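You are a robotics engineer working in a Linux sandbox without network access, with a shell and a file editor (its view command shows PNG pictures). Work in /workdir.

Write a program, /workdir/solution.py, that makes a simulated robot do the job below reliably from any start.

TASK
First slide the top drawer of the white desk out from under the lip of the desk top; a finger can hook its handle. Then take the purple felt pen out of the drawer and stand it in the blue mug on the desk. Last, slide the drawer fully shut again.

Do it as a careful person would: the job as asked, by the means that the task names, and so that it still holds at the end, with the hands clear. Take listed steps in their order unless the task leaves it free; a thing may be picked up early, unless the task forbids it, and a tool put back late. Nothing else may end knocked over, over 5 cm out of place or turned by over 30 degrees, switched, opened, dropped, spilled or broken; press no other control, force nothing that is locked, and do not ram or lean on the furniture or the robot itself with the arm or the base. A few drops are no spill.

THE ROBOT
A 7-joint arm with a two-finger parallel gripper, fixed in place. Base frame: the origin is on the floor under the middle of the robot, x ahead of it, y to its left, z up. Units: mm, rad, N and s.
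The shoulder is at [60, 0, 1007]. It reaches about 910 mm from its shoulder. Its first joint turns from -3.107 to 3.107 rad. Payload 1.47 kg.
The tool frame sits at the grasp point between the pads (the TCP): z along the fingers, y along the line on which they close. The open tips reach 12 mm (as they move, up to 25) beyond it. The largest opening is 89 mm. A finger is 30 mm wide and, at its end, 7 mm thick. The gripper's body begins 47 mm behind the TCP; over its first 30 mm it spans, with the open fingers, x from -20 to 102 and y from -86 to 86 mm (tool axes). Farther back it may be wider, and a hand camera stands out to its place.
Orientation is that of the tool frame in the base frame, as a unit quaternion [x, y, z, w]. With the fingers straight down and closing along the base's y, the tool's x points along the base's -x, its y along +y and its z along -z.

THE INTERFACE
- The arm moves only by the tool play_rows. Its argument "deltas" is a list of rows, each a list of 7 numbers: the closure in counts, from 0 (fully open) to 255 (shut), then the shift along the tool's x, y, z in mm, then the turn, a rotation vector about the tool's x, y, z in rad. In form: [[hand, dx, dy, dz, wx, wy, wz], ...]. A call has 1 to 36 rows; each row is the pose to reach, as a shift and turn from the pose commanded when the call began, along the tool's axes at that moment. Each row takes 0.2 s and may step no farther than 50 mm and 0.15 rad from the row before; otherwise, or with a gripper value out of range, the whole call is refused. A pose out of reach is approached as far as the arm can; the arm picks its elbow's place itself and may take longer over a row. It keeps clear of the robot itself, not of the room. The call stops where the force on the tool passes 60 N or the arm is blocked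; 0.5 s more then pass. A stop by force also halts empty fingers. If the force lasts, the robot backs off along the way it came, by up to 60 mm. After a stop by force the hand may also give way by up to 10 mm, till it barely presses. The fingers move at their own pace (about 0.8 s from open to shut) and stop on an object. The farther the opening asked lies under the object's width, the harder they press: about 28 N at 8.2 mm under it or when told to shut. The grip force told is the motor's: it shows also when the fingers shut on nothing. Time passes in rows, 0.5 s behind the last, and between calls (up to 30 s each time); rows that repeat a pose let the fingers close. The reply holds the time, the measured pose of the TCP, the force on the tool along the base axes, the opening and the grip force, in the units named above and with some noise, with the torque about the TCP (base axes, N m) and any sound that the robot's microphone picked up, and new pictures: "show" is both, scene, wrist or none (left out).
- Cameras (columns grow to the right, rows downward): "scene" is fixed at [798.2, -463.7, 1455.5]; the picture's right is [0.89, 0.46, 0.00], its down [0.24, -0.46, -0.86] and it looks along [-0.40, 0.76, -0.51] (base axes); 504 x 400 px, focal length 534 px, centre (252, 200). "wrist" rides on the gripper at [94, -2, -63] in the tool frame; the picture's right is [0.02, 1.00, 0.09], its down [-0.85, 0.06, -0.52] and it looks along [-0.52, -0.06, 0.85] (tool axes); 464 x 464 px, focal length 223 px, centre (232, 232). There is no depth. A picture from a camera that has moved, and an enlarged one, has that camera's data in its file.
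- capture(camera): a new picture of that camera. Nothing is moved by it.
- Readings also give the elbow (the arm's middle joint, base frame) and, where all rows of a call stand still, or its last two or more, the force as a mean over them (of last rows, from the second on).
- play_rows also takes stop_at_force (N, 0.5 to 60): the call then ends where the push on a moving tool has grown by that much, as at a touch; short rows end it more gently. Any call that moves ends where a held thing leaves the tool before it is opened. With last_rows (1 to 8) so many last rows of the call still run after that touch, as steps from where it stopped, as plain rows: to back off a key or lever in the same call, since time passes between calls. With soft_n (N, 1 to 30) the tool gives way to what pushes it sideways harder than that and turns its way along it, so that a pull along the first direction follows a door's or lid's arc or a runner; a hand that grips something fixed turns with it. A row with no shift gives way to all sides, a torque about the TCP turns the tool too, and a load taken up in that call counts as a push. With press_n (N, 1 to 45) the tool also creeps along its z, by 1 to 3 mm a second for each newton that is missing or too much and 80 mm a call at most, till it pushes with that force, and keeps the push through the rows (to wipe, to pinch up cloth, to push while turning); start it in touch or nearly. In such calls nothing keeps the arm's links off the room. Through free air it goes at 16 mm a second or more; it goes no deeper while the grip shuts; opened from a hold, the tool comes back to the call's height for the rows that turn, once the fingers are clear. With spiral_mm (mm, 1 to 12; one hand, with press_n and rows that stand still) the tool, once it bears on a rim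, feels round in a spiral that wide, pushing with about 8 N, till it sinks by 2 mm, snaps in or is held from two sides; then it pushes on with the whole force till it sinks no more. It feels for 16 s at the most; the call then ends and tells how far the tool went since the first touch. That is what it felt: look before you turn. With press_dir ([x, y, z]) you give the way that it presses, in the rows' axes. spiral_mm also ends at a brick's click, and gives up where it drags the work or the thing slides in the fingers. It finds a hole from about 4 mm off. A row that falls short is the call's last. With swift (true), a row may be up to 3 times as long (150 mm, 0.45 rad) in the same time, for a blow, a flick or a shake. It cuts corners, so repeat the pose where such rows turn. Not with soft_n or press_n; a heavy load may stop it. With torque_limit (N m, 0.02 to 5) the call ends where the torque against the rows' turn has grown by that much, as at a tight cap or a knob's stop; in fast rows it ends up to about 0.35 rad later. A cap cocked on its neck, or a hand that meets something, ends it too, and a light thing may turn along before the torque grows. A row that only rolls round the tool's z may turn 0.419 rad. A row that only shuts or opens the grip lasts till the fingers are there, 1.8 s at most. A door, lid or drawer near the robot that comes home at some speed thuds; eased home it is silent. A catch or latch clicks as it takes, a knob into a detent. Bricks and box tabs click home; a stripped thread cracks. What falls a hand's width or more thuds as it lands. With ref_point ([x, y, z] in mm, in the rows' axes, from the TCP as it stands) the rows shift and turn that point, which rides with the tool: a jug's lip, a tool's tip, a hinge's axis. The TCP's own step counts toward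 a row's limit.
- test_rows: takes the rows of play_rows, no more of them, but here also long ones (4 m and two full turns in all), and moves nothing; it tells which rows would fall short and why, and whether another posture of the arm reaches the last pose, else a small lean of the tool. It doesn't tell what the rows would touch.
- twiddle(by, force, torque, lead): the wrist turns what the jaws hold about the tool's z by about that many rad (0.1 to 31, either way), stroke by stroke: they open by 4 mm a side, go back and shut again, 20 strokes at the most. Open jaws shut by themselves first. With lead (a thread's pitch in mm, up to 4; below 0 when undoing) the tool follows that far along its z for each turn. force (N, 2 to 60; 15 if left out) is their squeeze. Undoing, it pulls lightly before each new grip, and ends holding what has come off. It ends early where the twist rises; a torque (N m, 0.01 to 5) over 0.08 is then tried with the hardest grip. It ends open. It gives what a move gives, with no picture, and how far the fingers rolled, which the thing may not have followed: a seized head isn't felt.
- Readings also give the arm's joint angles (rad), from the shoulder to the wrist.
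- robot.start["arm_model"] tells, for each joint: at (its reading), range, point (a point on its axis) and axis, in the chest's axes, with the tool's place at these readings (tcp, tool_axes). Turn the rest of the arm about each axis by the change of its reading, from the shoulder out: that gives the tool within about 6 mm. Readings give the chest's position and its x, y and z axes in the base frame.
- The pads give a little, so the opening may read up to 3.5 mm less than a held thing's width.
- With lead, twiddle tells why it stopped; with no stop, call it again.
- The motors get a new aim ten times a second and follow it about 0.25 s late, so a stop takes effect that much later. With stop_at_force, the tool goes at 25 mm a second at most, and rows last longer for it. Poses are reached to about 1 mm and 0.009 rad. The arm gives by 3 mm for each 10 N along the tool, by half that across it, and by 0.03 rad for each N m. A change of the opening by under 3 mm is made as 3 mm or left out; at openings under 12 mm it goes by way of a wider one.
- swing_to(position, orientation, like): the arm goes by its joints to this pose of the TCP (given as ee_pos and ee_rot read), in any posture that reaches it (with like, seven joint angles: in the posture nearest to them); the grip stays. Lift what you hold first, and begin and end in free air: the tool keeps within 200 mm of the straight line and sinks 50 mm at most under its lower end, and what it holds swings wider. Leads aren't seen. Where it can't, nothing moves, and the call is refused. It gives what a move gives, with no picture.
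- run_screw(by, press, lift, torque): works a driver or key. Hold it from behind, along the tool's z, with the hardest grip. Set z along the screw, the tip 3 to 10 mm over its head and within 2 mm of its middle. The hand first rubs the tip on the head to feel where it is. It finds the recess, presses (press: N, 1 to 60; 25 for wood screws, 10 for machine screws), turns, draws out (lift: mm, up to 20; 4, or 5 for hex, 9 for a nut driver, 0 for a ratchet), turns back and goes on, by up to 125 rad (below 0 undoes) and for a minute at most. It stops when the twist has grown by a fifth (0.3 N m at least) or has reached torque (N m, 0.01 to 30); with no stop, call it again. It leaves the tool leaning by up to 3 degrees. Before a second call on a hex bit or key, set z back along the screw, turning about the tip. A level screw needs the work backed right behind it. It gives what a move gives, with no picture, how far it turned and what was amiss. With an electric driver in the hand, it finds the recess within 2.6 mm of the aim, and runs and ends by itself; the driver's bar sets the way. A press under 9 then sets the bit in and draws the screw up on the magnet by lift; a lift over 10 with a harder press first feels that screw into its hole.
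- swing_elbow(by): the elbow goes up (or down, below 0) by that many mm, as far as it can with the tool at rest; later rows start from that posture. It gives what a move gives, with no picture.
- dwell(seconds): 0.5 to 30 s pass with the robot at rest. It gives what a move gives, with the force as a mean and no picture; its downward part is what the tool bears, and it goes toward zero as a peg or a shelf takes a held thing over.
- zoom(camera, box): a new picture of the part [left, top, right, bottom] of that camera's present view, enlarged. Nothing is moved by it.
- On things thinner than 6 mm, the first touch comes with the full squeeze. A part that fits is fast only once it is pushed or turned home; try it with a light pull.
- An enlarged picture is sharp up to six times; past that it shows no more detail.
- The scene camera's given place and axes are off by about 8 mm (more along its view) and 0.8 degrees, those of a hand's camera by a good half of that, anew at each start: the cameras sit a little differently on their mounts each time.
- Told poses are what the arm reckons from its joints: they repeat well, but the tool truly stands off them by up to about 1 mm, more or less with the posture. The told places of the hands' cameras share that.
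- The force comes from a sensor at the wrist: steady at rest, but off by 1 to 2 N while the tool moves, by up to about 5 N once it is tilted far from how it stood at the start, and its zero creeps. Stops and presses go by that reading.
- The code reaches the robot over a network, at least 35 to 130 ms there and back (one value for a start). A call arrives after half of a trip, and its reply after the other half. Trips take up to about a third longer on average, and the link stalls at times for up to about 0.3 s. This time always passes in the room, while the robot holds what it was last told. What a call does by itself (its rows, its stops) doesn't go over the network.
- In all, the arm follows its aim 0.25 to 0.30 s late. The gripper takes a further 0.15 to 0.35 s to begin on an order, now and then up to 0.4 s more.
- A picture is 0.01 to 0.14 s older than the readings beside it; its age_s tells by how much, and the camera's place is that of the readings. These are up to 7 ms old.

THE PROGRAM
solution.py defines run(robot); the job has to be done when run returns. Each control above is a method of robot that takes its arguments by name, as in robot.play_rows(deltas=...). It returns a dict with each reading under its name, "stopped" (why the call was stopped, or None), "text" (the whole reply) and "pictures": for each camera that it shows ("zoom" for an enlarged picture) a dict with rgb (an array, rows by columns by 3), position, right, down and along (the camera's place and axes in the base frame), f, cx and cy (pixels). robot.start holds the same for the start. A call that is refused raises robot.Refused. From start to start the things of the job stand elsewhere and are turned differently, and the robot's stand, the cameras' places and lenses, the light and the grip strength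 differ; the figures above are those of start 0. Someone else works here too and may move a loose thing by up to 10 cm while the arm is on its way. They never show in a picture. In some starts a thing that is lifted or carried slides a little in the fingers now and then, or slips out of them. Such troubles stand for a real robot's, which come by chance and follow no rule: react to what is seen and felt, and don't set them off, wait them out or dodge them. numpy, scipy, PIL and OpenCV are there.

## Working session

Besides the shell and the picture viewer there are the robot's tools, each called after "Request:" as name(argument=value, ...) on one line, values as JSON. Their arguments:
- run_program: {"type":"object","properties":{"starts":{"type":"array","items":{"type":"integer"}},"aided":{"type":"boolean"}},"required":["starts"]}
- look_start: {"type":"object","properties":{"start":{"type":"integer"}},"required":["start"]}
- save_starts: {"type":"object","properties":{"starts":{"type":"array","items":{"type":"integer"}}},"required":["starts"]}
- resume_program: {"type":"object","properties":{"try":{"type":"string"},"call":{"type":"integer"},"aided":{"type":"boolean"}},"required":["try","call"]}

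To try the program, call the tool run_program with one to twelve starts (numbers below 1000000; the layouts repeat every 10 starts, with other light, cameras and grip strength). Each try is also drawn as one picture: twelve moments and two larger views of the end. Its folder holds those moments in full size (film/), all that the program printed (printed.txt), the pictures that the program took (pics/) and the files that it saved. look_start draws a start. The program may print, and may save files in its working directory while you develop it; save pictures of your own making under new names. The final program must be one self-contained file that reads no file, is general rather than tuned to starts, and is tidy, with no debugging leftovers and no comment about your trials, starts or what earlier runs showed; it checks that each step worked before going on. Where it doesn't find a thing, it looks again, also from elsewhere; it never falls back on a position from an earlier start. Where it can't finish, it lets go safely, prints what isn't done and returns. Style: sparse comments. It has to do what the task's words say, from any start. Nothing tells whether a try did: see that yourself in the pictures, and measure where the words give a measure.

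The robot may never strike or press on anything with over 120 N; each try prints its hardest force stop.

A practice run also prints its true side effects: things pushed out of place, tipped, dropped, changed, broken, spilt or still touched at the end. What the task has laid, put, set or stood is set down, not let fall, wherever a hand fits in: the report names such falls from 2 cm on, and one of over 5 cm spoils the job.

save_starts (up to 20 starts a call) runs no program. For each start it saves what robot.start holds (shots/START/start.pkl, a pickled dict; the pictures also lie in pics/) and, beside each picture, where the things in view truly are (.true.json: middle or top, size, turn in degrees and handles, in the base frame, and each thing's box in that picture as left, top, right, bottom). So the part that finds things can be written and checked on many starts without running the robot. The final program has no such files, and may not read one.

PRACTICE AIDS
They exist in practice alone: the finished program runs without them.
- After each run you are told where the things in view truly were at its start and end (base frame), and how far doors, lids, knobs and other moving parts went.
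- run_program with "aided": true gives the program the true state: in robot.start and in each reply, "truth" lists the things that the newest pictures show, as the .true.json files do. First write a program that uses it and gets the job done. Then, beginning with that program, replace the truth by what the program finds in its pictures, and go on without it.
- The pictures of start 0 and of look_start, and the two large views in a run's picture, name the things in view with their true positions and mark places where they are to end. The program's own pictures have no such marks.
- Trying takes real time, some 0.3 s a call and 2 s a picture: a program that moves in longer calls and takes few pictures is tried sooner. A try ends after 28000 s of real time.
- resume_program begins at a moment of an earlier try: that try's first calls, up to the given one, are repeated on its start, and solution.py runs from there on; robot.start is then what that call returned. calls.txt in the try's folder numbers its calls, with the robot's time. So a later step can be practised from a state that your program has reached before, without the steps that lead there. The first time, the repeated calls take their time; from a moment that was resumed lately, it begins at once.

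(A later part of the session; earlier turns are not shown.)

Request:
run_program(starts=[989230,990181,648942,133853,31414,648445,520376,107927,294058,681499,467444,703816])

```text
start 989230: the program ran to its end; ended at 221 s after 122 calls; force stops 0; side effects: none; picture: runs/029_start989230/film.png
truly, at the start (base frame, mm): top desk drawer middle [620.0, 552.0, 586.0], slid to 0.0 (shut 0.0, open 374.0); mug middle [722.0, 362.0, 804.0], turned 78.0 degrees
truly, at the end (base frame, mm): top desk drawer middle [620.0, 552.0, 586.0], slid to -0.0 (shut 0.0, open 374.0); felt pen middle [722.0, 353.0, 823.0], turned 91.0 degrees; mug middle [722.0, 362.0, 804.0], turned 78.0 degrees; packing tape roll middle [519.0, 595.0, 779.0], turned -172.0 degrees
truly, parts that move: top desk drawer slides from 0 (shut) to 374 (open) mm: 0 at the start, 0 to 344.7 on the way, -0 at the end; middle desk drawer slides from 0 (shut) to 374 (open) mm: 0 at the start, 0 to 0 on the way, 0 at the end; left chair armrest slides from -30 (shut) to 30 (open) mm: -0.1 at the start, -0.1 to -0.1 on the way, -0.1 at the end
Looking again: the pen slipped out of the fingers.

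start 990181: the program ran to its end; ended at 193 s after 99 calls; force stops 0; side effects: none; picture: runs/029_start990181/film.png
truly, at the start (base frame, mm): top desk drawer middle [612.0, 515.0, 596.0], slid to 45.9 (shut 0.0, open 374.0); mug middle [671.0, 422.0, 814.0], turned 51.0 degrees
truly, at the end (base frame, mm): top desk drawer middle [641.0, 551.0, 596.0], slid to -0.0 (shut 0.0, open 374.0); felt pen middle [681.0, 415.0, 840.0], turned 16.0 degrees; mug middle [671.0, 422.0, 814.0], turned 51.0 degrees; packing tape roll middle [530.0, 592.0, 789.0], turned -127.0 degrees; playing card pack middle [708.0, 581.0, 775.0], turned -109.0 degrees
truly, parts that move: top desk drawer slides from 0 (shut) to 374 (open) mm: 45.9 at the start, -0 to 363.4 on the way, -0 at the end; left chair armrest slides from -30 (shut) to 30 (open) mm: -0.1 at the start, -0.1 to -0.1 on the way, -0.1 at the end; middle desk drawer slides from 0 (shut) to 374 (open) mm: 0 at the start, 0 to 0 on the way, 0 at the end

start 648942: the program ran to its end; ended at 184 s after 101 calls; force stops 0; side effects: none; picture: runs/029_start648942/film.png
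truly, at the start (base frame, mm): top desk drawer middle [695.0, 257.0, 586.0], slid to 0.0 (shut 0.0, open 374.0); mug middle [667.0, 122.0, 804.0], turned -87.0 degrees
truly, at the end (base frame, mm): top desk drawer middle [695.0, 257.0, 586.0], slid to -0.0 (shut 0.0, open 374.0); felt pen middle [675.0, 145.0, 823.0], turned -169.0 degrees; mug middle [667.0, 122.0, 804.0], turned -87.0 degrees; packing tape roll middle [574.0, 292.0, 780.0], turned 89.0 degrees
truly, parts that move: top desk drawer slides from 0 (shut) to 374 (open) mm: 0 at the start, 0 to 317.5 on the way, -0 at the end; middle desk drawer slides from 0 (shut) to 374 (open) mm: 0 at the start, 0 to 0 on the way, 0 at the end; left chair armrest slides from -30 (shut) to 30 (open) mm: -0.1 at the start, -0.1 to -0.1 on the way, -0.1 at the end

start 133853: the program ran to its end; ended at 173 s after 100 calls; force stops 0; side effects: none; picture: runs/029_start133853/film.png
truly, at the start (base frame, mm): top desk drawer middle [249.0, 613.0, 581.0], slid to 70.4 (shut 0.0, open 374.0); felt pen middle [134.0, 523.0, 520.0], turned -25.0 degrees; mug middle [284.0, 663.0, 798.0], turned -117.0 degrees
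truly, at the end (base frame, mm): top desk drawer middle [248.0, 683.0, 581.0], slid to -0.0 (shut 0.0, open 374.0); felt pen middle [301.0, 682.0, 817.0], turned 7.0 degrees; mug middle [284.0, 663.0, 798.0], turned -117.0 degrees; packing tape roll middle [115.0, 598.0, 774.0], turned -69.0 degrees
truly, parts that move: top desk drawer slides from 0 (shut) to 374 (open) mm: 70.4 at the start, -0 to 250.6 on the way, -0 at the end

start 31414: the program ran to its end; ended at 180 s after 100 calls; force stops 0; side effects: none; picture: runs/029_start31414/film.png
truly, at the start (base frame, mm): top desk drawer middle [707.0, 66.0, 594.0], slid to 30.2 (shut 0.0, open 374.0); felt pen middle [678.0, 91.0, 534.0], turned 76.0 degrees; mug middle [844.0, -130.0, 812.0], turned 52.0 degrees
truly, at the end (base frame, mm): 
truly, parts that move: top desk drawer slides from 0 (shut) to 374 (open) mm: 30.2 at the start, 30.2 to 248.9 on the way, 229.6 at the end

start 648445: the program ran to its end; ended at 188 s after 101 calls; force stops 0; side effects: none; picture: runs/029_start648445/film.png
truly, at the start (base frame, mm): top desk drawer middle [507.0, 236.0, 583.0], slid to 36.4 (shut 0.0, open 374.0); mug middle [779.0, 403.0, 801.0], turned -23.0 degrees; packing tape roll middle [452.0, 165.0, 776.0], turned -78.0 degrees
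truly, at the end (base frame, mm): top desk drawer middle [510.0, 272.0, 583.0], slid to -0.0 (shut 0.0, open 374.0); felt pen middle [770.0, 418.0, 820.0], turned -163.0 degrees; mug middle [779.0, 403.0, 801.0], turned -23.0 degrees; packing tape roll middle [452.0, 165.0, 776.0], turned -78.0 degrees; playing card pack middle [570.0, 374.0, 763.0], turned -106.0 degrees
truly, parts that move: top desk drawer slides from 0 (shut) to 374 (open) mm: 36.4 at the start, -0 to 365.7 on the way, -0 at the end; middle desk drawer slides from 0 (shut) to 374 (open) mm: 0 at the start, 0 to 0 on the way, 0 at the end

start 520376: the program ran to its end; ended at 178 s after 98 calls; force stops 0; side effects: none; picture: runs/029_start520376/film.png
truly, at the start (base frame, mm): 
truly, at the end (base frame, mm): 
truly, parts that move: top desk drawer slides from 0 (shut) to 374 (open) mm: 50.8 at the start, 50.8 to 281.3 on the way, 257.9 at the end

start 107927: the program ran to its end; ended at 192 s after 103 calls; force stops 0; side effects: none; picture: runs/029_start107927/film.png
truly, at the start (base frame, mm): top desk drawer middle [465.0, 476.0, 599.0], slid to 0.0 (shut 0.0, open 374.0); mug middle [661.0, 571.0, 816.0], turned -28.0 degrees; packing tape roll middle [441.0, 397.0, 792.0], turned -90.0 degrees
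truly, at the end (base frame, mm): top desk drawer middle [465.0, 476.0, 599.0], slid to -0.0 (shut 0.0, open 374.0); felt pen middle [651.0, 600.0, 841.0], turned -105.0 degrees; mug middle [661.0, 572.0, 816.0], turned -28.0 degrees; packing tape roll middle [441.0, 397.0, 792.0], turned -90.0 degrees
truly, parts that move: top desk drawer slides from 0 (shut) to 374 (open) mm: 0 at the start, 0 to 365.4 on the way, -0 at the end; middle desk drawer slides from 0 (shut) to 374 (open) mm: 0 at the start, 0 to 0 on the way, 0 at the end

start 294058: the program ran to its end; ended at 188 s after 101 calls; force stops 0; side effects: none; picture: runs/029_start294058/film.png
truly, at the start (base frame, mm): top desk drawer middle [534.0, -105.0, 586.0], slid to 0.0 (shut 0.0, open 374.0); mug middle [821.0, -161.0, 804.0], turned 38.0 degrees
truly, at the end (base frame, mm): top desk drawer middle [534.0, -105.0, 586.0], slid to -0.0 (shut 0.0, open 374.0); felt pen middle [810.0, -180.0, 823.0], turned -66.0 degrees; mug middle [821.0, -161.0, 804.0], turned 38.0 degrees; packing tape roll middle [469.0, -57.0, 780.0], turned -152.0 degrees; playing card pack middle [602.0, -4.0, 766.0], turned -109.0 degrees
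truly, parts that move: top desk drawer slides from 0 (shut) to 374 (open) mm: 0 at the start, 0 to 363.9 on the way, -0 at the end; middle desk drawer slides from 0 (shut) to 374 (open) mm: 0 at the start, 0 to 0 on the way, 0 at the end; left chair armrest slides from -30 (shut) to 30 (open) mm: -0.1 at the start, -0.1 to -0.1 on the way, -0.1 at the end

start 681499: the program ran to its end; ended at 190 s after 104 calls; force stops 0; side effects: none; picture: runs/029_start681499/film.png
truly, at the start (base frame, mm): top desk drawer middle [695.0, -278.0, 591.0], slid to 0.0 (shut 0.0, open 374.0); mug middle [584.0, -407.0, 808.0], turned -36.0 degrees; packing tape roll middle [590.0, -214.0, 785.0], turned -155.0 degrees
truly, at the end (base frame, mm): top desk drawer middle [695.0, -278.0, 591.0], slid to -0.0 (shut 0.0, open 374.0); felt pen middle [589.0, -401.0, 833.0], turned 169.0 degrees; mug middle [584.0, -407.0, 808.0], turned -36.0 degrees; packing tape roll middle [590.0, -214.0, 785.0], turned -155.0 degrees; playing card pack middle [779.0, -331.0, 770.0], turned -131.0 degrees
truly, parts that move: top desk drawer slides from 0 (shut) to 374 (open) mm: 0 at the start, 0 to 330.6 on the way, -0 at the end; middle desk drawer slides from 0 (shut) to 374 (open) mm: 0 at the start, 0 to 0 on the way, 0 at the end; left chair armrest slides from -30 (shut) to 30 (open) mm: -0.1 at the start, -0.1 to -0.1 on the way, -0.1 at the end

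start 467444: the program ran to its end; ended at 184 s after 100 calls; force stops 0; side effects: none; picture: runs/029_start467444/film.png
truly, at the start (base frame, mm): 
truly, at the end (base frame, mm): 
truly, parts that move: top desk drawer slides from 0 (shut) to 374 (open) mm: 30.2 at the start, 30.2 to 247.8 on the way, 224 at the end

start 703816: the program ran to its end; ended at 179 s after 99 calls; force stops 0; side effects: none; picture: runs/029_start703816/film.png
truly, at the start (base frame, mm): top desk drawer middle [601.0, -231.0, 580.0], slid to 50.8 (shut 0.0, open 374.0); felt pen middle [654.0, -154.0, 520.0], turned -67.0 degrees; mug middle [802.0, -432.0, 798.0], turned -22.0 degrees
truly, at the end (base frame, mm): 
truly, parts that move: top desk drawer slides from 0 (shut) to 374 (open) mm: 50.8 at the start, 50.8 to 281.6 on the way, 266.2 at the end
```

View /workdir/runs/029_start31414/film.png

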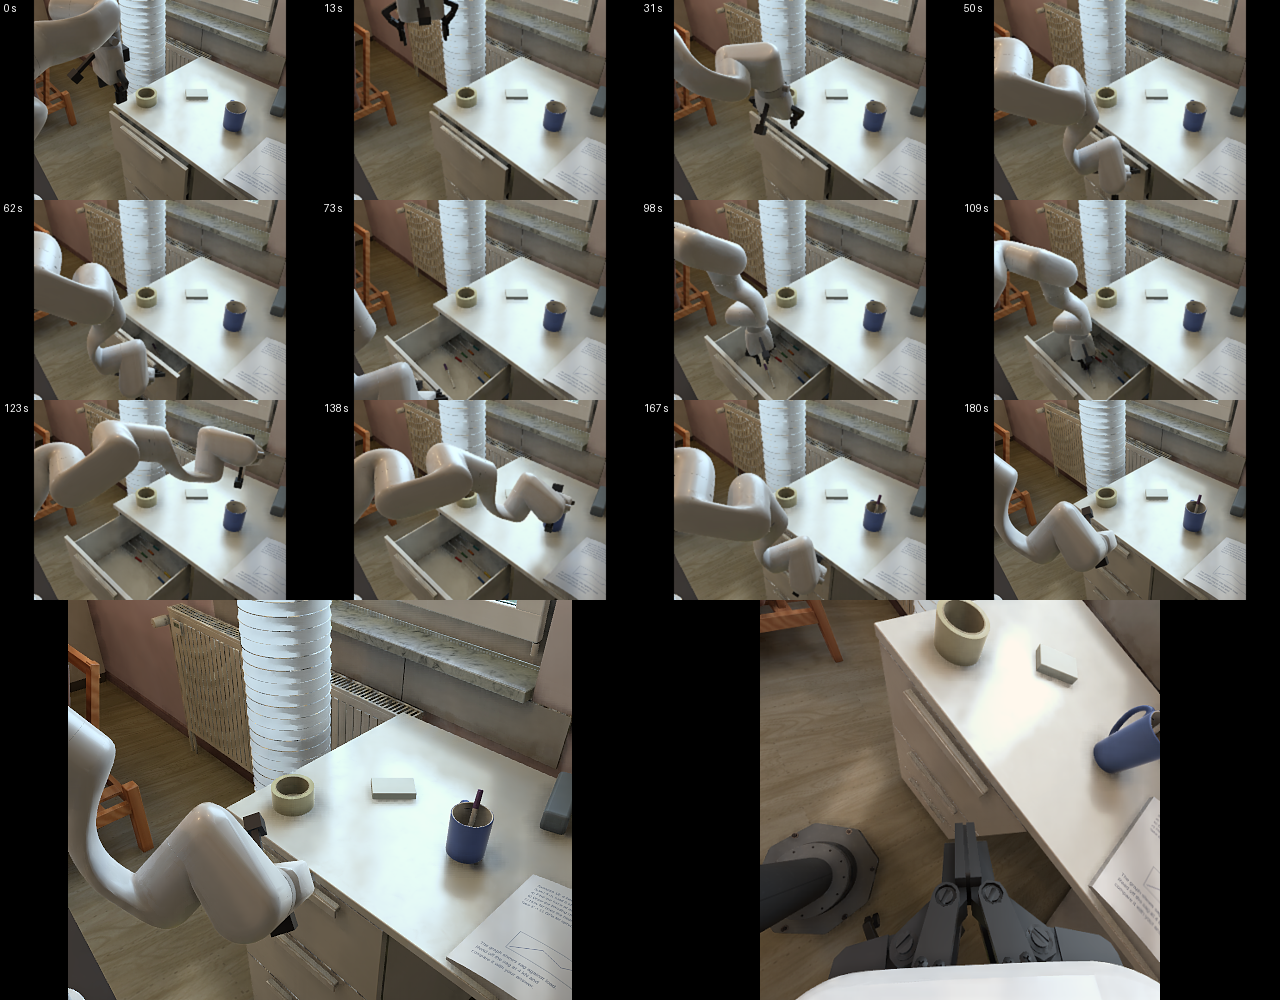

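View /workdir/runs/029_start520376/film.png

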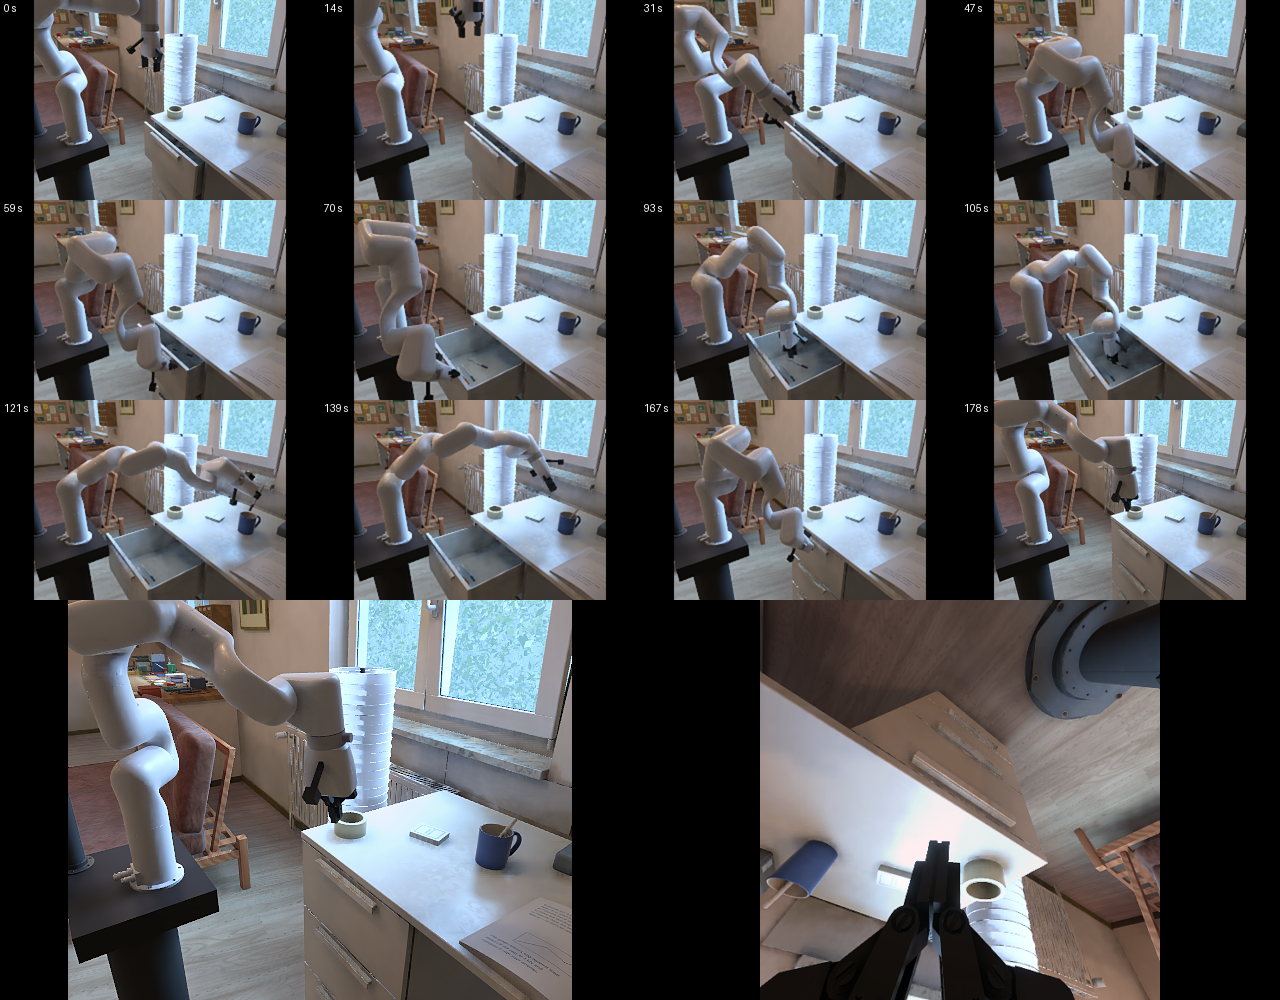

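```bash
cd /workdir; cmp solution.py dev/final_v1.py && echo same; for s in 31414 467444 520376 703816; do ls runs/029_start$s runs/029_start$s/pics | tr '\n' ' '; echo; done; tail -22 runs/029_start31414/calls.txt | cut -c1-200; cat dev/sheet.py
```

```text
same
runs/029_start31414: calls.txt film film.png pics printed.txt solution.py  runs/029_start31414/pics: 000_scene.json 000_scene.png 000_wrist.json 000_wrist.png 001_wrist.json 001_wrist.png 005_wrist.json 005_wrist.png 009_wrist.json 009_wrist.png 012_wrist.json 012_wrist.png 016_wrist.json 016_wrist.png 017_scene.json 017_scene.png 021_wrist.json 021_wrist.png 024_wrist.json 024_wrist.png 028_wrist.json 028_wrist.png 058_wrist.json 058_wrist.png 063_wrist.json 063_wrist.png 070_wrist.json 070_wrist.png 083_wrist.json 083_wrist.png 091_wrist.json 091_wrist.png 098_wrist.json 098_wrist.png 120_wrist.json 120_wrist.png 123_wrist.json 123_wrist.png 
runs/029_start467444: calls.txt film film.png pics printed.txt solution.py  runs/029_start467444/pics: 000_scene.json 000_scene.png 000_wrist.json 000_wrist.png 001_wrist.json 001_wrist.png 005_wrist.json 005_wrist.png 009_wrist.json 009_wrist.png 012_wrist.json 012_wrist.png 016_wrist.json 016_wrist.png 017_scene.json 017_scene.png 021_wrist.json 021_wrist.png 024_wrist.json 024_wrist.png 028_wrist.json 028_wrist.png 057_wrist.json 057_wrist.png 063_wrist.json 063_wrist.png 069_wrist.json 069_wrist.png 083_wrist.json 083_wrist.png 090_wrist.json 090_wrist.png 097_wrist.json 097_wrist.png 118_wrist.json 118_wrist.png 121_wrist.json 121_wrist.png 
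runs/029_start520376: calls.txt film film.png pics printed.txt solution.py  runs/029_start520376/pics: 000_scene.json 000_scene.png 000_wrist.json 000_wrist.png 001_wrist.json 001_wrist.png 005_wrist.json 005_wrist.png 009_wrist.json 009_wrist.png 012_wrist.json 012_wrist.png 016_wrist.json 016_wrist.png 017_scene.json 017_scene.png 021_wrist.json 021_wrist.png 024_wrist.json 024_wrist.png 028_wrist.json 028_wrist.png 057_wrist.json 057_wrist.png 062_wrist.json 062_wrist.png 069_wrist.json 069_wrist.png 082_wrist.json 082_wrist.png 089_wrist.json 089_wrist.png 096_wrist.json 096_wrist.png 117_wrist.json 117_wrist.png 121_wrist.json 121_wrist.png 
runs/029_start703816: calls.txt film film.png pics printed.txt solution.py  runs/029_start703816/pics: 000_scene.json 000_scene.png 000_wrist.json 000_wrist.png 001_wrist.json 001_wrist.png 005_wrist.json 005_wrist.png 009_wrist.json 009_wrist.png 012_wrist.json 012_wrist.png 016_wrist.json 016_wrist.png 017_scene.json 017_scene.png 021_wrist.json 021_wrist.png 024_wrist.json 024_wrist.png 028_wrist.json 028_wrist.png 056_wrist.json 056_wrist.png 061_wrist.json 061_wrist.png 068_wrist.json 068_wrist.png 081_wrist.json 081_wrist.png 088_wrist.json 088_wrist.png 095_wrist.json 095_wrist.png 118_wrist.json 118_wrist.png 121_wrist.json 121_wrist.png 
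79 142.3 s capture
80 144.2 s play_rows
81 146.3 s swing_to
82 147.4 s swing_to
83 149.2 s play_rows
84 150.2 s play_rows
85 151.4 s play_rows
86 153.4 s play_rows
87 157.8 s play_rows
88 159.6 s play_rows
89 161.8 s play_rows
90 164.6 s play_rows
91 167.3 s play_rows
92 168.9 s play_rows
93 170.3 s play_rows
94 171.4 s swing_to
95 175.9 s swing_to
96 176.7 s play_rows
97 176.7 s capture
98 178.7 s swing_to
99 179.5 s play_rows
100 179.6 s capture
import sys,glob,cv2,numpy as np,os
# sheet.py out cols size files...
out,cols,size=sys.argv[1],int(sys.argv[2]),int(sys.argv[3]); ims=[]
for f in sys.argv[4:]:
    im=cv2.imread(f); k=size/max(im.shape[:2]); im=cv2.resize(im,None,fx=k,fy=k,interpolation=cv2.INTER_AREA if k<1 else cv2.INTER_CUBIC)
    c=np.zeros((size,size,3),np.uint8); c[:im.shape[0],:im.shape[1]]=im[:size,:size]
    parts=f.split('/'); tag=(parts[1][-9:]+' ' if len(parts)>2 else '')+os.path.basename(f)[:-4]
    cv2.putText(c,tag,(3,14),0,0.45,(0,255,255),1); ims.append(c)
while len(ims)%cols: ims.append(np.zeros_like(ims[0]))
cv2.imwrite(out,np.vstack([np.hstack(ims[i:i+cols]) for i in range(0,len(ims),cols)]))
```

```bash
cd /workdir && ls runs/029_start467444/film | tr '\n' ' '; R=runs/029_start; python dev/sheet.py /tmp/s1.png 4 400 ${R}520376/pics/069_wrist.png ${R}520376/pics/082_wrist.png ${R}520376/pics/096_wrist.png ${R}520376/pics/117_wrist.png ${R}703816/pics/068_wrist.png ${R}703816/pics/081_wrist.png ${R}703816/pics/095_wrist.png ${R}703816/pics/121_wrist.png ${R}467444/pics/069_wrist.png ${R}467444/pics/083_wrist.png ${R}467444/pics/097_wrist.png ${R}467444/pics/121_wrist.png
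```

```text
00_0s.png 01_13s.png 02_26s.png 03_46s.png 04_58s.png 05_69s.png 06_95s.png 07_110s.png 08_124s.png 09_145s.png 10_166s.png 11_184s.png 
```

View /tmp/s1.png

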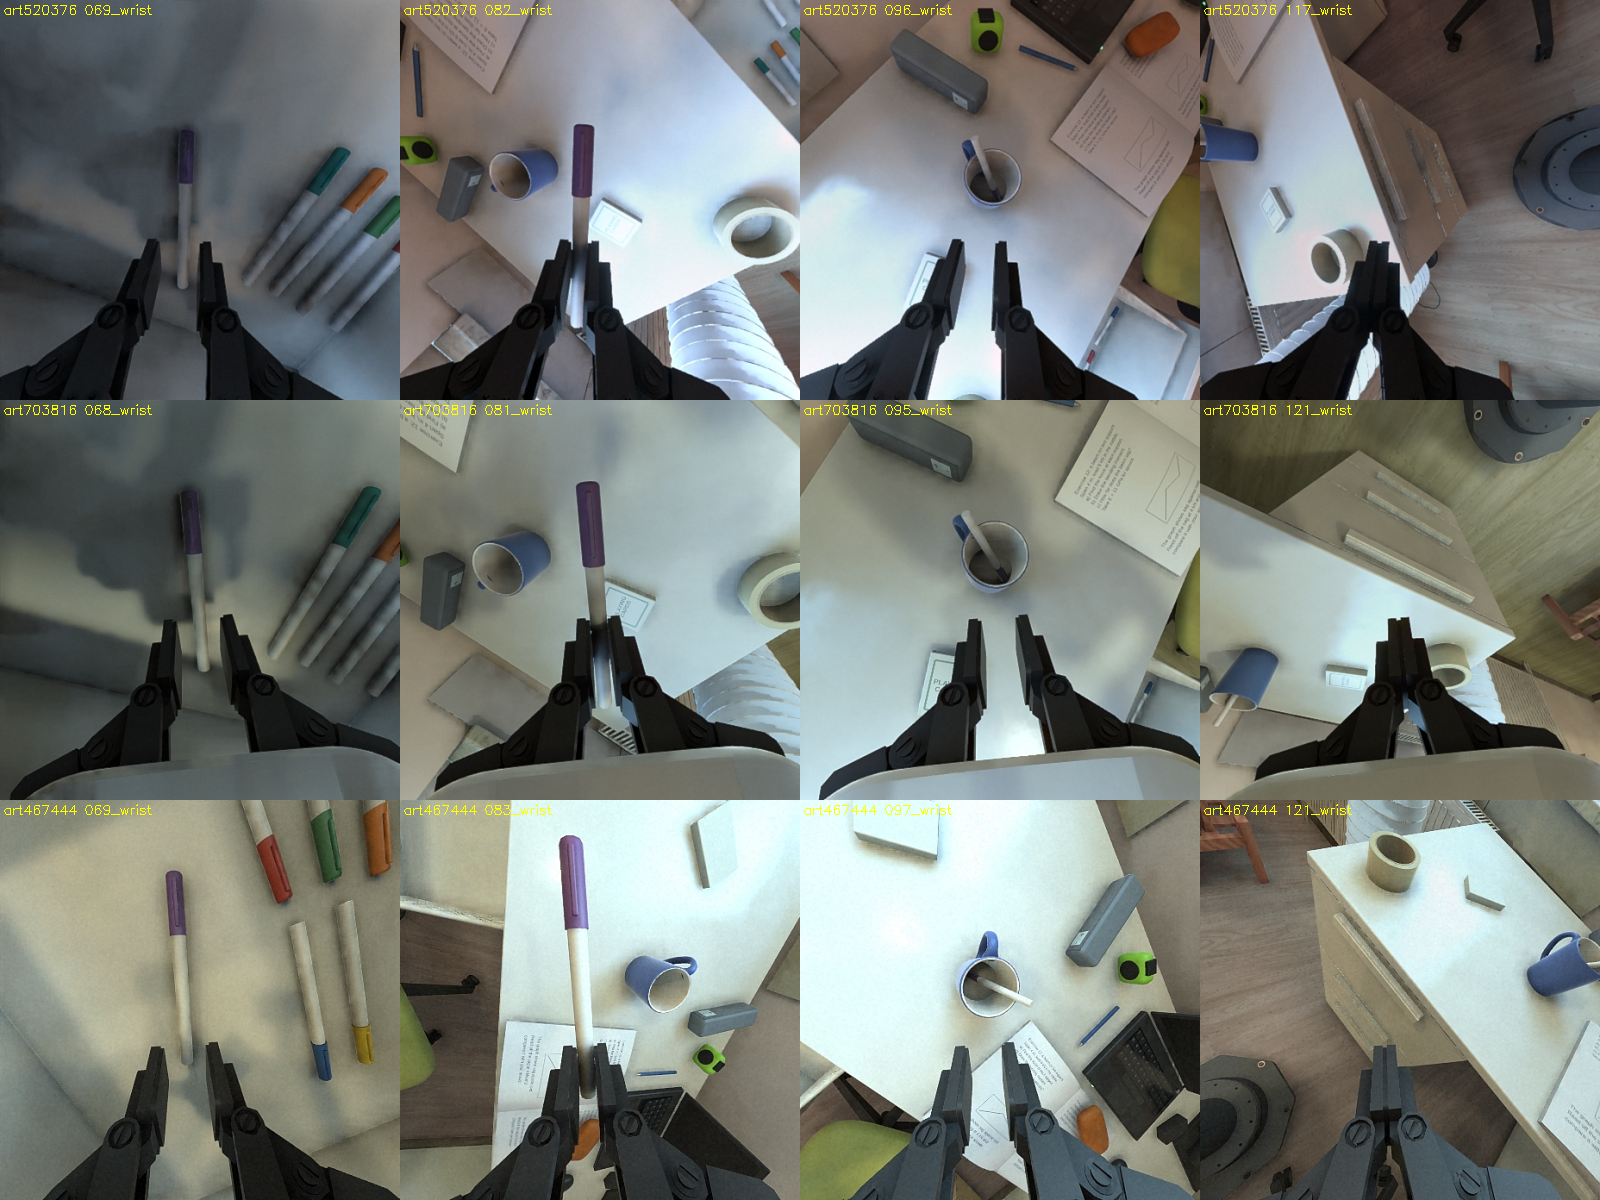

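View /workdir/runs/029_start989230/film.png

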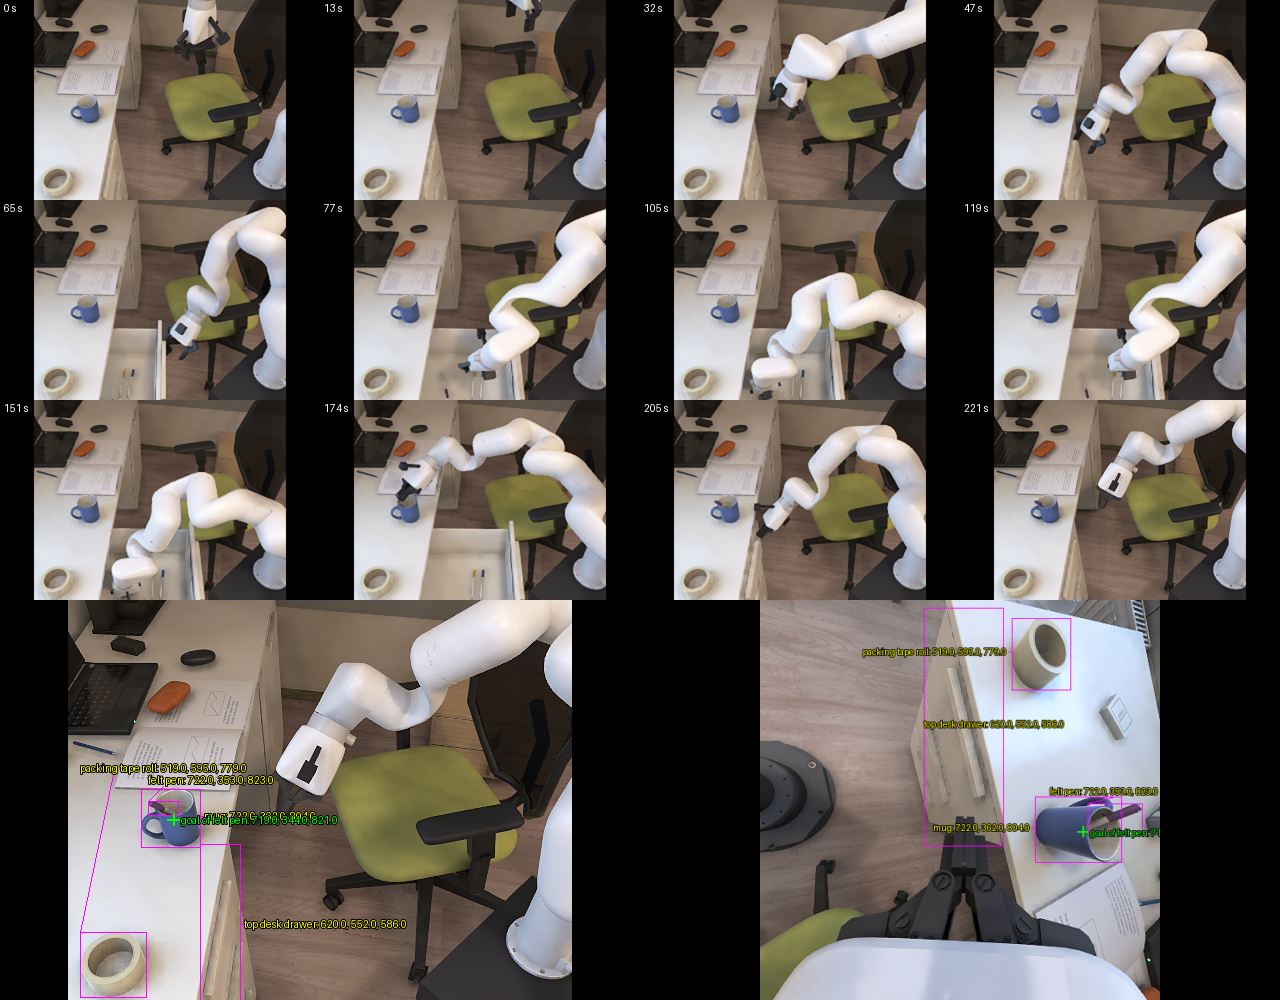

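Request:
run_program(starts=[262150,911631,318462,745093,409354,76425,583206,228257,146508,836869,14751,961857])

```text
start 262150: the program ran to its end; ended at 189 s after 100 calls; force stops 0; side effects: none; picture: runs/030_start262150/film.png
truly, at the start (base frame, mm): top desk drawer middle [620.0, 552.0, 586.0], slid to 0.0 (shut 0.0, open 374.0); mug middle [722.0, 362.0, 804.0], turned 78.0 degrees
truly, at the end (base frame, mm): top desk drawer middle [620.0, 552.0, 586.0], slid to -0.0 (shut 0.0, open 374.0); felt pen middle [721.0, 353.0, 823.0], turned 76.0 degrees; mug middle [722.0, 362.0, 804.0], turned 78.0 degrees; packing tape roll middle [519.0, 595.0, 779.0], turned -172.0 degrees
truly, parts that move: top desk drawer slides from 0 (shut) to 374 (open) mm: 0 at the start, 0 to 344.7 on the way, -0 at the end; middle desk drawer slides from 0 (shut) to 374 (open) mm: 0 at the start, 0 to 0 on the way, 0 at the end; left chair armrest slides from -30 (shut) to 30 (open) mm: -0.1 at the start, -0.1 to -0.1 on the way, -0.1 at the end

start 911631: the program ran to its end; ended at 314 s after 133 calls; force stops 0; side effects: none; picture: runs/030_start911631/film.png
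truly, at the start (base frame, mm): top desk drawer middle [612.0, 515.0, 596.0], slid to 45.9 (shut 0.0, open 374.0); mug middle [671.0, 422.0, 814.0], turned 51.0 degrees
truly, at the end (base frame, mm): top desk drawer middle [641.0, 551.0, 596.0], slid to -0.0 (shut 0.0, open 374.0); felt pen middle [679.0, 415.0, 839.0], turned 16.0 degrees; mug middle [671.0, 422.0, 814.0], turned 51.0 degrees; packing tape roll middle [530.0, 592.0, 789.0], turned -127.0 degrees; playing card pack middle [708.0, 581.0, 775.0], turned -109.0 degrees
truly, parts that move: top desk drawer slides from 0 (shut) to 374 (open) mm: 45.9 at the start, -0 to 364.4 on the way, -0 at the end; middle desk drawer slides from 0 (shut) to 374 (open) mm: 0 at the start, 0 to 0 on the way, 0 at the end; left chair armrest slides from -30 (shut) to 30 (open) mm: -0.1 at the start, -0.1 to -0.1 on the way, -0.1 at the end

start 318462: the program ran to its end; ended at 184 s after 101 calls; force stops 0; side effects: none; picture: runs/030_start318462/film.png
truly, at the start (base frame, mm): top desk drawer middle [695.0, 257.0, 586.0], slid to 0.0 (shut 0.0, open 374.0); mug middle [667.0, 122.0, 804.0], turned -87.0 degrees
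truly, at the end (base frame, mm): top desk drawer middle [695.0, 257.0, 586.0], slid to -0.0 (shut 0.0, open 374.0); felt pen middle [669.0, 150.0, 823.0], turned -117.0 degrees; mug middle [667.0, 123.0, 804.0], turned -87.0 degrees; packing tape roll middle [574.0, 292.0, 780.0], turned 89.0 degrees
truly, parts that move: top desk drawer slides from 0 (shut) to 374 (open) mm: 0 at the start, 0 to 317.7 on the way, -0 at the end; middle desk drawer slides from 0 (shut) to 374 (open) mm: 0 at the start, 0 to 0 on the way, 0 at the end; left chair armrest slides from -30 (shut) to 30 (open) mm: -0.1 at the start, -0.1 to -0.1 on the way, -0.1 at the end

start 745093: the program ran to its end; ended at 180 s after 100 calls; force stops 0; side effects: none; picture: runs/030_start745093/film.png
truly, at the start (base frame, mm): top desk drawer middle [249.0, 613.0, 581.0], slid to 70.4 (shut 0.0, open 374.0); felt pen middle [134.0, 523.0, 520.0], turned -25.0 degrees; mug middle [284.0, 663.0, 798.0], turned -117.0 degrees; packing tape roll middle [115.0, 598.0, 774.0], turned -69.0 degrees
truly, at the end (base frame, mm): top desk drawer middle [248.0, 683.0, 581.0], slid to -0.0 (shut 0.0, open 374.0); felt pen middle [301.0, 684.0, 818.0], turned -2.0 degrees; mug middle [284.0, 663.0, 798.0], turned -117.0 degrees; packing tape roll middle [115.0, 598.0, 774.0], turned -69.0 degrees
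truly, parts that move: top desk drawer slides from 0 (shut) to 374 (open) mm: 70.4 at the start, -0 to 250.5 on the way, -0 at the end; middle desk drawer slides from 0 (shut) to 374 (open) mm: 0 at the start, 0 to 0 on the way, 0 at the end

start 409354: the program ran to its end; ended at 195 s after 101 calls; force stops 0; side effects: none; picture: runs/030_start409354/film.png
truly, at the start (base frame, mm): top desk drawer middle [707.0, 66.0, 594.0], slid to 30.2 (shut 0.0, open 374.0); felt pen middle [678.0, 91.0, 534.0], turned 76.0 degrees; mug middle [844.0, -130.0, 812.0], turned 52.0 degrees
truly, at the end (base frame, mm): 
truly, parts that move: top desk drawer slides from 0 (shut) to 374 (open) mm: 30.2 at the start, 30.2 to 249.1 on the way, 224.9 at the end; left chair armrest slides from -30 (shut) to 30 (open) mm: -0.1 at the start, -0.1 to -0.1 on the way, -0.1 at the end

start 76425: the program ran to its end; ended at 189 s after 100 calls; force stops 0; side effects: none; picture: runs/030_start76425/film.png
truly, at the start (base frame, mm): top desk drawer middle [507.0, 236.0, 583.0], slid to 36.4 (shut 0.0, open 374.0); felt pen middle [620.0, 211.0, 523.0], turned -5.0 degrees; mug middle [779.0, 404.0, 801.0], turned -23.0 degrees
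truly, at the end (base frame, mm): top desk drawer middle [510.0, 272.0, 583.0], slid to -0.0 (shut 0.0, open 374.0); felt pen middle [772.0, 410.0, 820.0], turned -165.0 degrees; mug middle [779.0, 404.0, 801.0], turned -23.0 degrees; packing tape roll middle [452.0, 165.0, 776.0], turned -78.0 degrees; playing card pack middle [570.0, 374.0, 763.0], turned -106.0 degrees
truly, parts that move: top desk drawer slides from 0 (shut) to 374 (open) mm: 36.4 at the start, -0 to 365.4 on the way, -0 at the end; middle desk drawer slides from 0 (shut) to 374 (open) mm: 0 at the start, 0 to 0 on the way, 0 at the end

start 583206: the program ran to its end; ended at 180 s after 99 calls; force stops 0; side effects: none; picture: runs/030_start583206/film.png
truly, at the start (base frame, mm): top desk drawer middle [601.0, -231.0, 580.0], slid to 50.8 (shut 0.0, open 374.0); felt pen middle [654.0, -154.0, 520.0], turned -67.0 degrees; mug middle [802.0, -432.0, 798.0], turned -22.0 degrees
truly, at the end (base frame, mm): 
truly, parts that move: top desk drawer slides from 0 (shut) to 374 (open) mm: 50.8 at the start, 50.8 to 281.7 on the way, 257.9 at the end

start 228257: the program ran to its end; ended at 180 s after 101 calls; force stops 0; side effects: none; picture: runs/030_start228257/film.png
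truly, at the start (base frame, mm): top desk drawer middle [465.0, 476.0, 599.0], slid to 0.0 (shut 0.0, open 374.0); mug middle [661.0, 571.0, 816.0], turned -28.0 degrees
truly, at the end (base frame, mm): top desk drawer middle [465.0, 476.0, 599.0], slid to -0.0 (shut 0.0, open 374.0); felt pen middle [651.0, 600.0, 841.0], turned -104.0 degrees; mug middle [661.0, 571.0, 816.0], turned -28.0 degrees; packing tape roll middle [441.0, 397.0, 792.0], turned -90.0 degrees
truly, parts that move: top desk drawer slides from 0 (shut) to 374 (open) mm: 0 at the start, 0 to 366.7 on the way, -0 at the end; middle desk drawer slides from 0 (shut) to 374 (open) mm: 0 at the start, 0 to 0 on the way, 0 at the end; left chair armrest slides from -30 (shut) to 30 (open) mm: -0.1 at the start, -0.1 to -0.1 on the way, -0.1 at the end

start 146508: the program ran to its end; ended at 214 s after 116 calls; force stops 0; side effects: none; picture: runs/030_start146508/film.png
truly, at the start (base frame, mm): top desk drawer middle [534.0, -105.0, 586.0], slid to 0.0 (shut 0.0, open 374.0); mug middle [821.0, -161.0, 804.0], turned 38.0 degrees
truly, at the end (base frame, mm): top desk drawer middle [534.0, -105.0, 586.0], slid to -0.0 (shut 0.0, open 374.0); felt pen middle [811.0, -180.0, 823.0], turned -63.0 degrees; mug middle [821.0, -161.0, 804.0], turned 38.0 degrees; packing tape roll middle [469.0, -57.0, 780.0], turned -152.0 degrees; playing card pack middle [602.0, -4.0, 766.0], turned -109.0 degrees
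truly, parts that move: top desk drawer slides from 0 (shut) to 374 (open) mm: 0 at the start, 0 to 363.2 on the way, -0 at the end; middle desk drawer slides from 0 (shut) to 374 (open) mm: 0 at the start, 0 to 0 on the way, 0 at the end; left chair armrest slides from -30 (shut) to 30 (open) mm: -0.1 at the start, -0.1 to -0.1 on the way, -0.1 at the end

start 836869: the program ran to its end; ended at 199 s after 105 calls; force stops 0; side effects: none; picture: runs/030_start836869/film.png
truly, at the start (base frame, mm): top desk drawer middle [695.0, -278.0, 591.0], slid to 0.0 (shut 0.0, open 374.0); mug middle [584.0, -407.0, 808.0], turned -36.0 degrees; packing tape roll middle [590.0, -214.0, 785.0], turned -155.0 degrees
truly, at the end (base frame, mm): top desk drawer middle [695.0, -278.0, 591.0], slid to -0.0 (shut 0.0, open 374.0); felt pen middle [579.0, -397.0, 828.0], turned 165.0 degrees; mug middle [584.0, -407.0, 808.0], turned -36.0 degrees; packing tape roll middle [590.0, -214.0, 785.0], turned -155.0 degrees; playing card pack middle [779.0, -331.0, 770.0], turned -131.0 degrees
truly, parts that move: top desk drawer slides from 0 (shut) to 374 (open) mm: 0 at the start, 0 to 328.7 on the way, -0 at the end; middle desk drawer slides from 0 (shut) to 374 (open) mm: 0 at the start, 0 to 0 on the way, 0 at the end; left chair armrest slides from -30 (shut) to 30 (open) mm: -0.1 at the start, -0.1 to -0.1 on the way, -0.1 at the end

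start 14751: the program ran to its end; ended at 192 s after 100 calls; force stops 0; side effects: none; picture: runs/030_start14751/film.png
truly, at the start (base frame, mm): top desk drawer middle [612.0, 515.0, 596.0], slid to 45.9 (shut 0.0, open 374.0); mug middle [671.0, 422.0, 814.0], turned 51.0 degrees
truly, at the end (base frame, mm): top desk drawer middle [641.0, 551.0, 596.0], slid to -0.0 (shut 0.0, open 374.0); felt pen middle [668.0, 415.0, 833.0], turned 18.0 degrees; mug middle [671.0, 422.0, 814.0], turned 51.0 degrees; packing tape roll middle [530.0, 592.0, 789.0], turned -127.0 degrees; playing card pack middle [708.0, 581.0, 775.0], turned -109.0 degrees
truly, parts that move: top desk drawer slides from 0 (shut) to 374 (open) mm: 45.9 at the start, -0 to 364.7 on the way, -0 at the end; left chair armrest slides from -30 (shut) to 30 (open) mm: -0.1 at the start, -0.1 to -0.1 on the way, -0.1 at the end; middle desk drawer slides from 0 (shut) to 374 (open) mm: 0 at the start, 0 to 0 on the way, 0 at the end

start 961857: the program ran to its end; ended at 189 s after 104 calls; force stops 0; side effects: none; picture: runs/030_start961857/film.png
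truly, at the start (base frame, mm): top desk drawer middle [465.0, 476.0, 599.0], slid to 0.0 (shut 0.0, open 374.0); mug middle [661.0, 571.0, 816.0], turned -28.0 degrees
truly, at the end (base frame, mm): top desk drawer middle [465.0, 476.0, 599.0], slid to -0.0 (shut 0.0, open 374.0); felt pen middle [646.0, 589.0, 835.0], turned -102.0 degrees; mug middle [661.0, 571.0, 816.0], turned -28.0 degrees; packing tape roll middle [441.0, 397.0, 792.0], turned -90.0 degrees
truly, parts that move: top desk drawer slides from 0 (shut) to 374 (open) mm: 0 at the start, 0 to 365.9 on the way, -0 at the end; left chair armrest slides from -30 (shut) to 30 (open) mm: -0.1 at the start, -0.1 to -0.1 on the way, -0.1 at the end; middle desk drawer slides from 0 (shut) to 374 (open) mm: 0 at the start, 0 to 0 on the way, 0 at the end
```

```bash
cd /workdir && R=runs/030_start; F=""; for s in 409354 583206; do W=($(ls $R$s/pics/*_wrist.png)); n=${#W[@]}; F="$F ${W[$((n-5))]} ${W[$((n-3))]} ${W[$((n-1))]} $(ls $R$s/film/* | tail -1)"; done; python dev/sheet.py /tmp/s2.png 4 400 $F; python dev/sheet.py /tmp/s3.png 8 200 $(ls ${R}911631/pics/*.png); for s in 911631 146508; do echo == $s; ls $R$s/pics/*.png | xargs -n1 basename | sed 's/.png//' | tr '\n' ' '; echo; awk '{printf "%s:%s:%s ", $1, $2, substr($4,1,2)} END{print ""}' $R$s/calls.txt | cut -c1-900; done; cat dev/t_desk.py | head -50
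```

```text
== 911631
000_scene 000_wrist 001_wrist 005_wrist 009_wrist 012_wrist 016_wrist 017_scene 021_wrist 024_wrist 028_wrist 029_scene 033_wrist 036_wrist 040_wrist 045_wrist 049_wrist 052_wrist 056_wrist 057_scene 061_wrist 064_wrist 067_wrist 095_wrist 100_wrist 106_wrist 117_wrist 124_wrist 131_wrist 151_wrist 155_wrist 
1:0.0:ca 2:1.1:pl 3:2.1:sw 4:2.9:pl 5:3.0:ca 6:5.5:sw 7:6.4:pl 8:6.4:ca 9:9.0:sw 10:9.8:pl 11:9.9:ca 12:12.5:sw 13:13.3:pl 14:13.4:ca 15:13.4:ca 16:27.1:sw 17:27.9:pl 18:27.9:ca 19:30.5:sw 20:31.3:pl 21:31.4:ca 22:34.2:sw 23:35.0:pl 24:35.1:ca 25:48.9:ca 26:68.0:sw 27:68.8:pl 28:68.9:ca 29:71.4:sw 30:72.2:pl 31:72.3:ca 32:75.1:sw 33:75.9:pl 34:76.0:ca 35:95.9:pl 36:97.6:sw 37:98.5:pl 38:98.5:ca 39:101.1:sw 40:101.9:pl 41:102.0:ca 42:104.6:sw 43:105.4:pl 44:105.5:ca 45:108.0:sw 46:108.8:pl 47:108.9:ca 48:109.0:ca 49:140.8:sw 50:141.6:pl 51:141.7:ca 52:143.3:sw 53:144.2:pl 54:144.2:ca 55:146.9:sw 56:147.7:pl 57:147.7:ca 58:166.0:sw 59:167.2:sw 60:168.2:pl 61:169.2:pl 62:171.9:pl 63:172.7:pl 64:177.5:pl 65:178.5:pl 66:179.6:pl 67:180.6:pl 68:181.8:pl 69:183.4:pl 70:185.0:pl 71:187.0:pl 72:189.0:pl 73:191.1:pl 74:192.9:pl 75:193.9:pl 76:195.5:pl 77:196.7:pl 78:197.8:sw 79:200.4:sw 80:201.2:p
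== 146508
000_scene 000_wrist 001_wrist 005_wrist 009_wrist 012_wrist 016_wrist 017_scene 021_wrist 024_wrist 028_wrist 059_wrist 062_wrist 066_wrist 070_wrist 073_wrist 078_wrist 083_wrist 089_wrist 103_wrist 110_wrist 117_wrist 137_wrist 140_wrist 
1:0.1:ca 2:1.8:pl 3:3.3:sw 4:4.2:pl 5:4.2:ca 6:6.9:sw 7:7.7:pl 8:7.8:ca 9:10.5:sw 10:11.3:pl 11:11.4:ca 12:14.0:sw 13:14.9:pl 14:15.0:ca 15:15.1:ca 16:32.5:sw 17:33.4:pl 18:33.5:ca 19:35.1:sw 20:36.0:pl 21:36.1:ca 22:38.0:sw 23:38.9:pl 24:39.0:ca 25:47.7:sw 26:49.0:sw 27:50.1:pl 28:51.1:pl 29:53.4:pl 30:54.3:pl 31:58.9:pl 32:60.1:pl 33:61.2:pl 34:62.2:pl 35:63.5:pl 36:65.2:pl 37:66.8:pl 38:68.9:pl 39:71.0:pl 40:73.0:pl 41:75.3:pl 42:76.7:pl 43:77.8:pl 44:79.4:pl 45:80.7:pl 46:82.7:sw 47:83.5:pl 48:83.7:ca 49:85.5:sw 50:86.4:pl 51:86.5:ca 52:88.8:sw 53:89.6:pl 54:89.7:ca 55:92.2:sw 56:93.9:pl 57:94.0:ca 58:97.2:sw 59:98.0:pl 60:98.1:ca 61:101.4:sw 62:103.6:sw 63:104.5:pl 64:104.6:ca 65:113.4:pl 66:117.2:sw 67:118.1:pl 68:118.2:ca 69:126.2:pl 70:128.1:pl 71:130.7:pl 72:131.6:pl 73:131.7:ca 74:133.8:pl 75:135.7:pl 76:137.5:pl 77:138.4:pl 78:139.7:pl 79:141.1:pl 80:145.5:pl 81:147.6:sw 82:15
from util import *
import time, multiprocessing as mp, os
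S=load_src()
np.set_printoptions(precision=1,suppress=True,linewidth=200)
def one(r):
    s=int(r.split('start')[-1]); T=true_desk(S,s)
    V=[v for v in logged(S,r) if 'find_desk' in v.e['by'] or v.e['call']==1][:8]
    sc=S.View(pic(sorted(glob.glob(f'/workdir/runs/{r}/pics/*scene.png'))[1]))
    L=[]; S.log=lambda *a: L.append(a)
    V[0].mount[:]=0; t=time.time(); d,sh=S.rough_desk(V[:5],sc); t1=time.time()-t
    c=[round(float(np.sqrt(np.prod(l[1]/(l[2]+[15,5])))),2) for l in L]
    e,sh2=S.exact_desk(d,V,V[5:])
    return f"{r[-7:]} ro {d.opening-T.opening:.0f} {T.local(d.origin)} {d.yaw-T.yaw:.1f} {sh:.2f} | exact {T.local(e.origin)} {e.yaw-T.yaw:.1f} op {e.opening-T.opening:.1f} {sh2:.2f} t {t1:.0f} {time.time()-t-t1:.0f}".replace('array','')
R=[r.split('/')[-1] for a in sys.argv[1:] for r in sorted(glob.glob('/workdir/runs/'+a))]
R=R if len(R)<12 else R
with mp.Pool(2) as p:
    for o in p.imap(one,R): print(o,flush=True)
```

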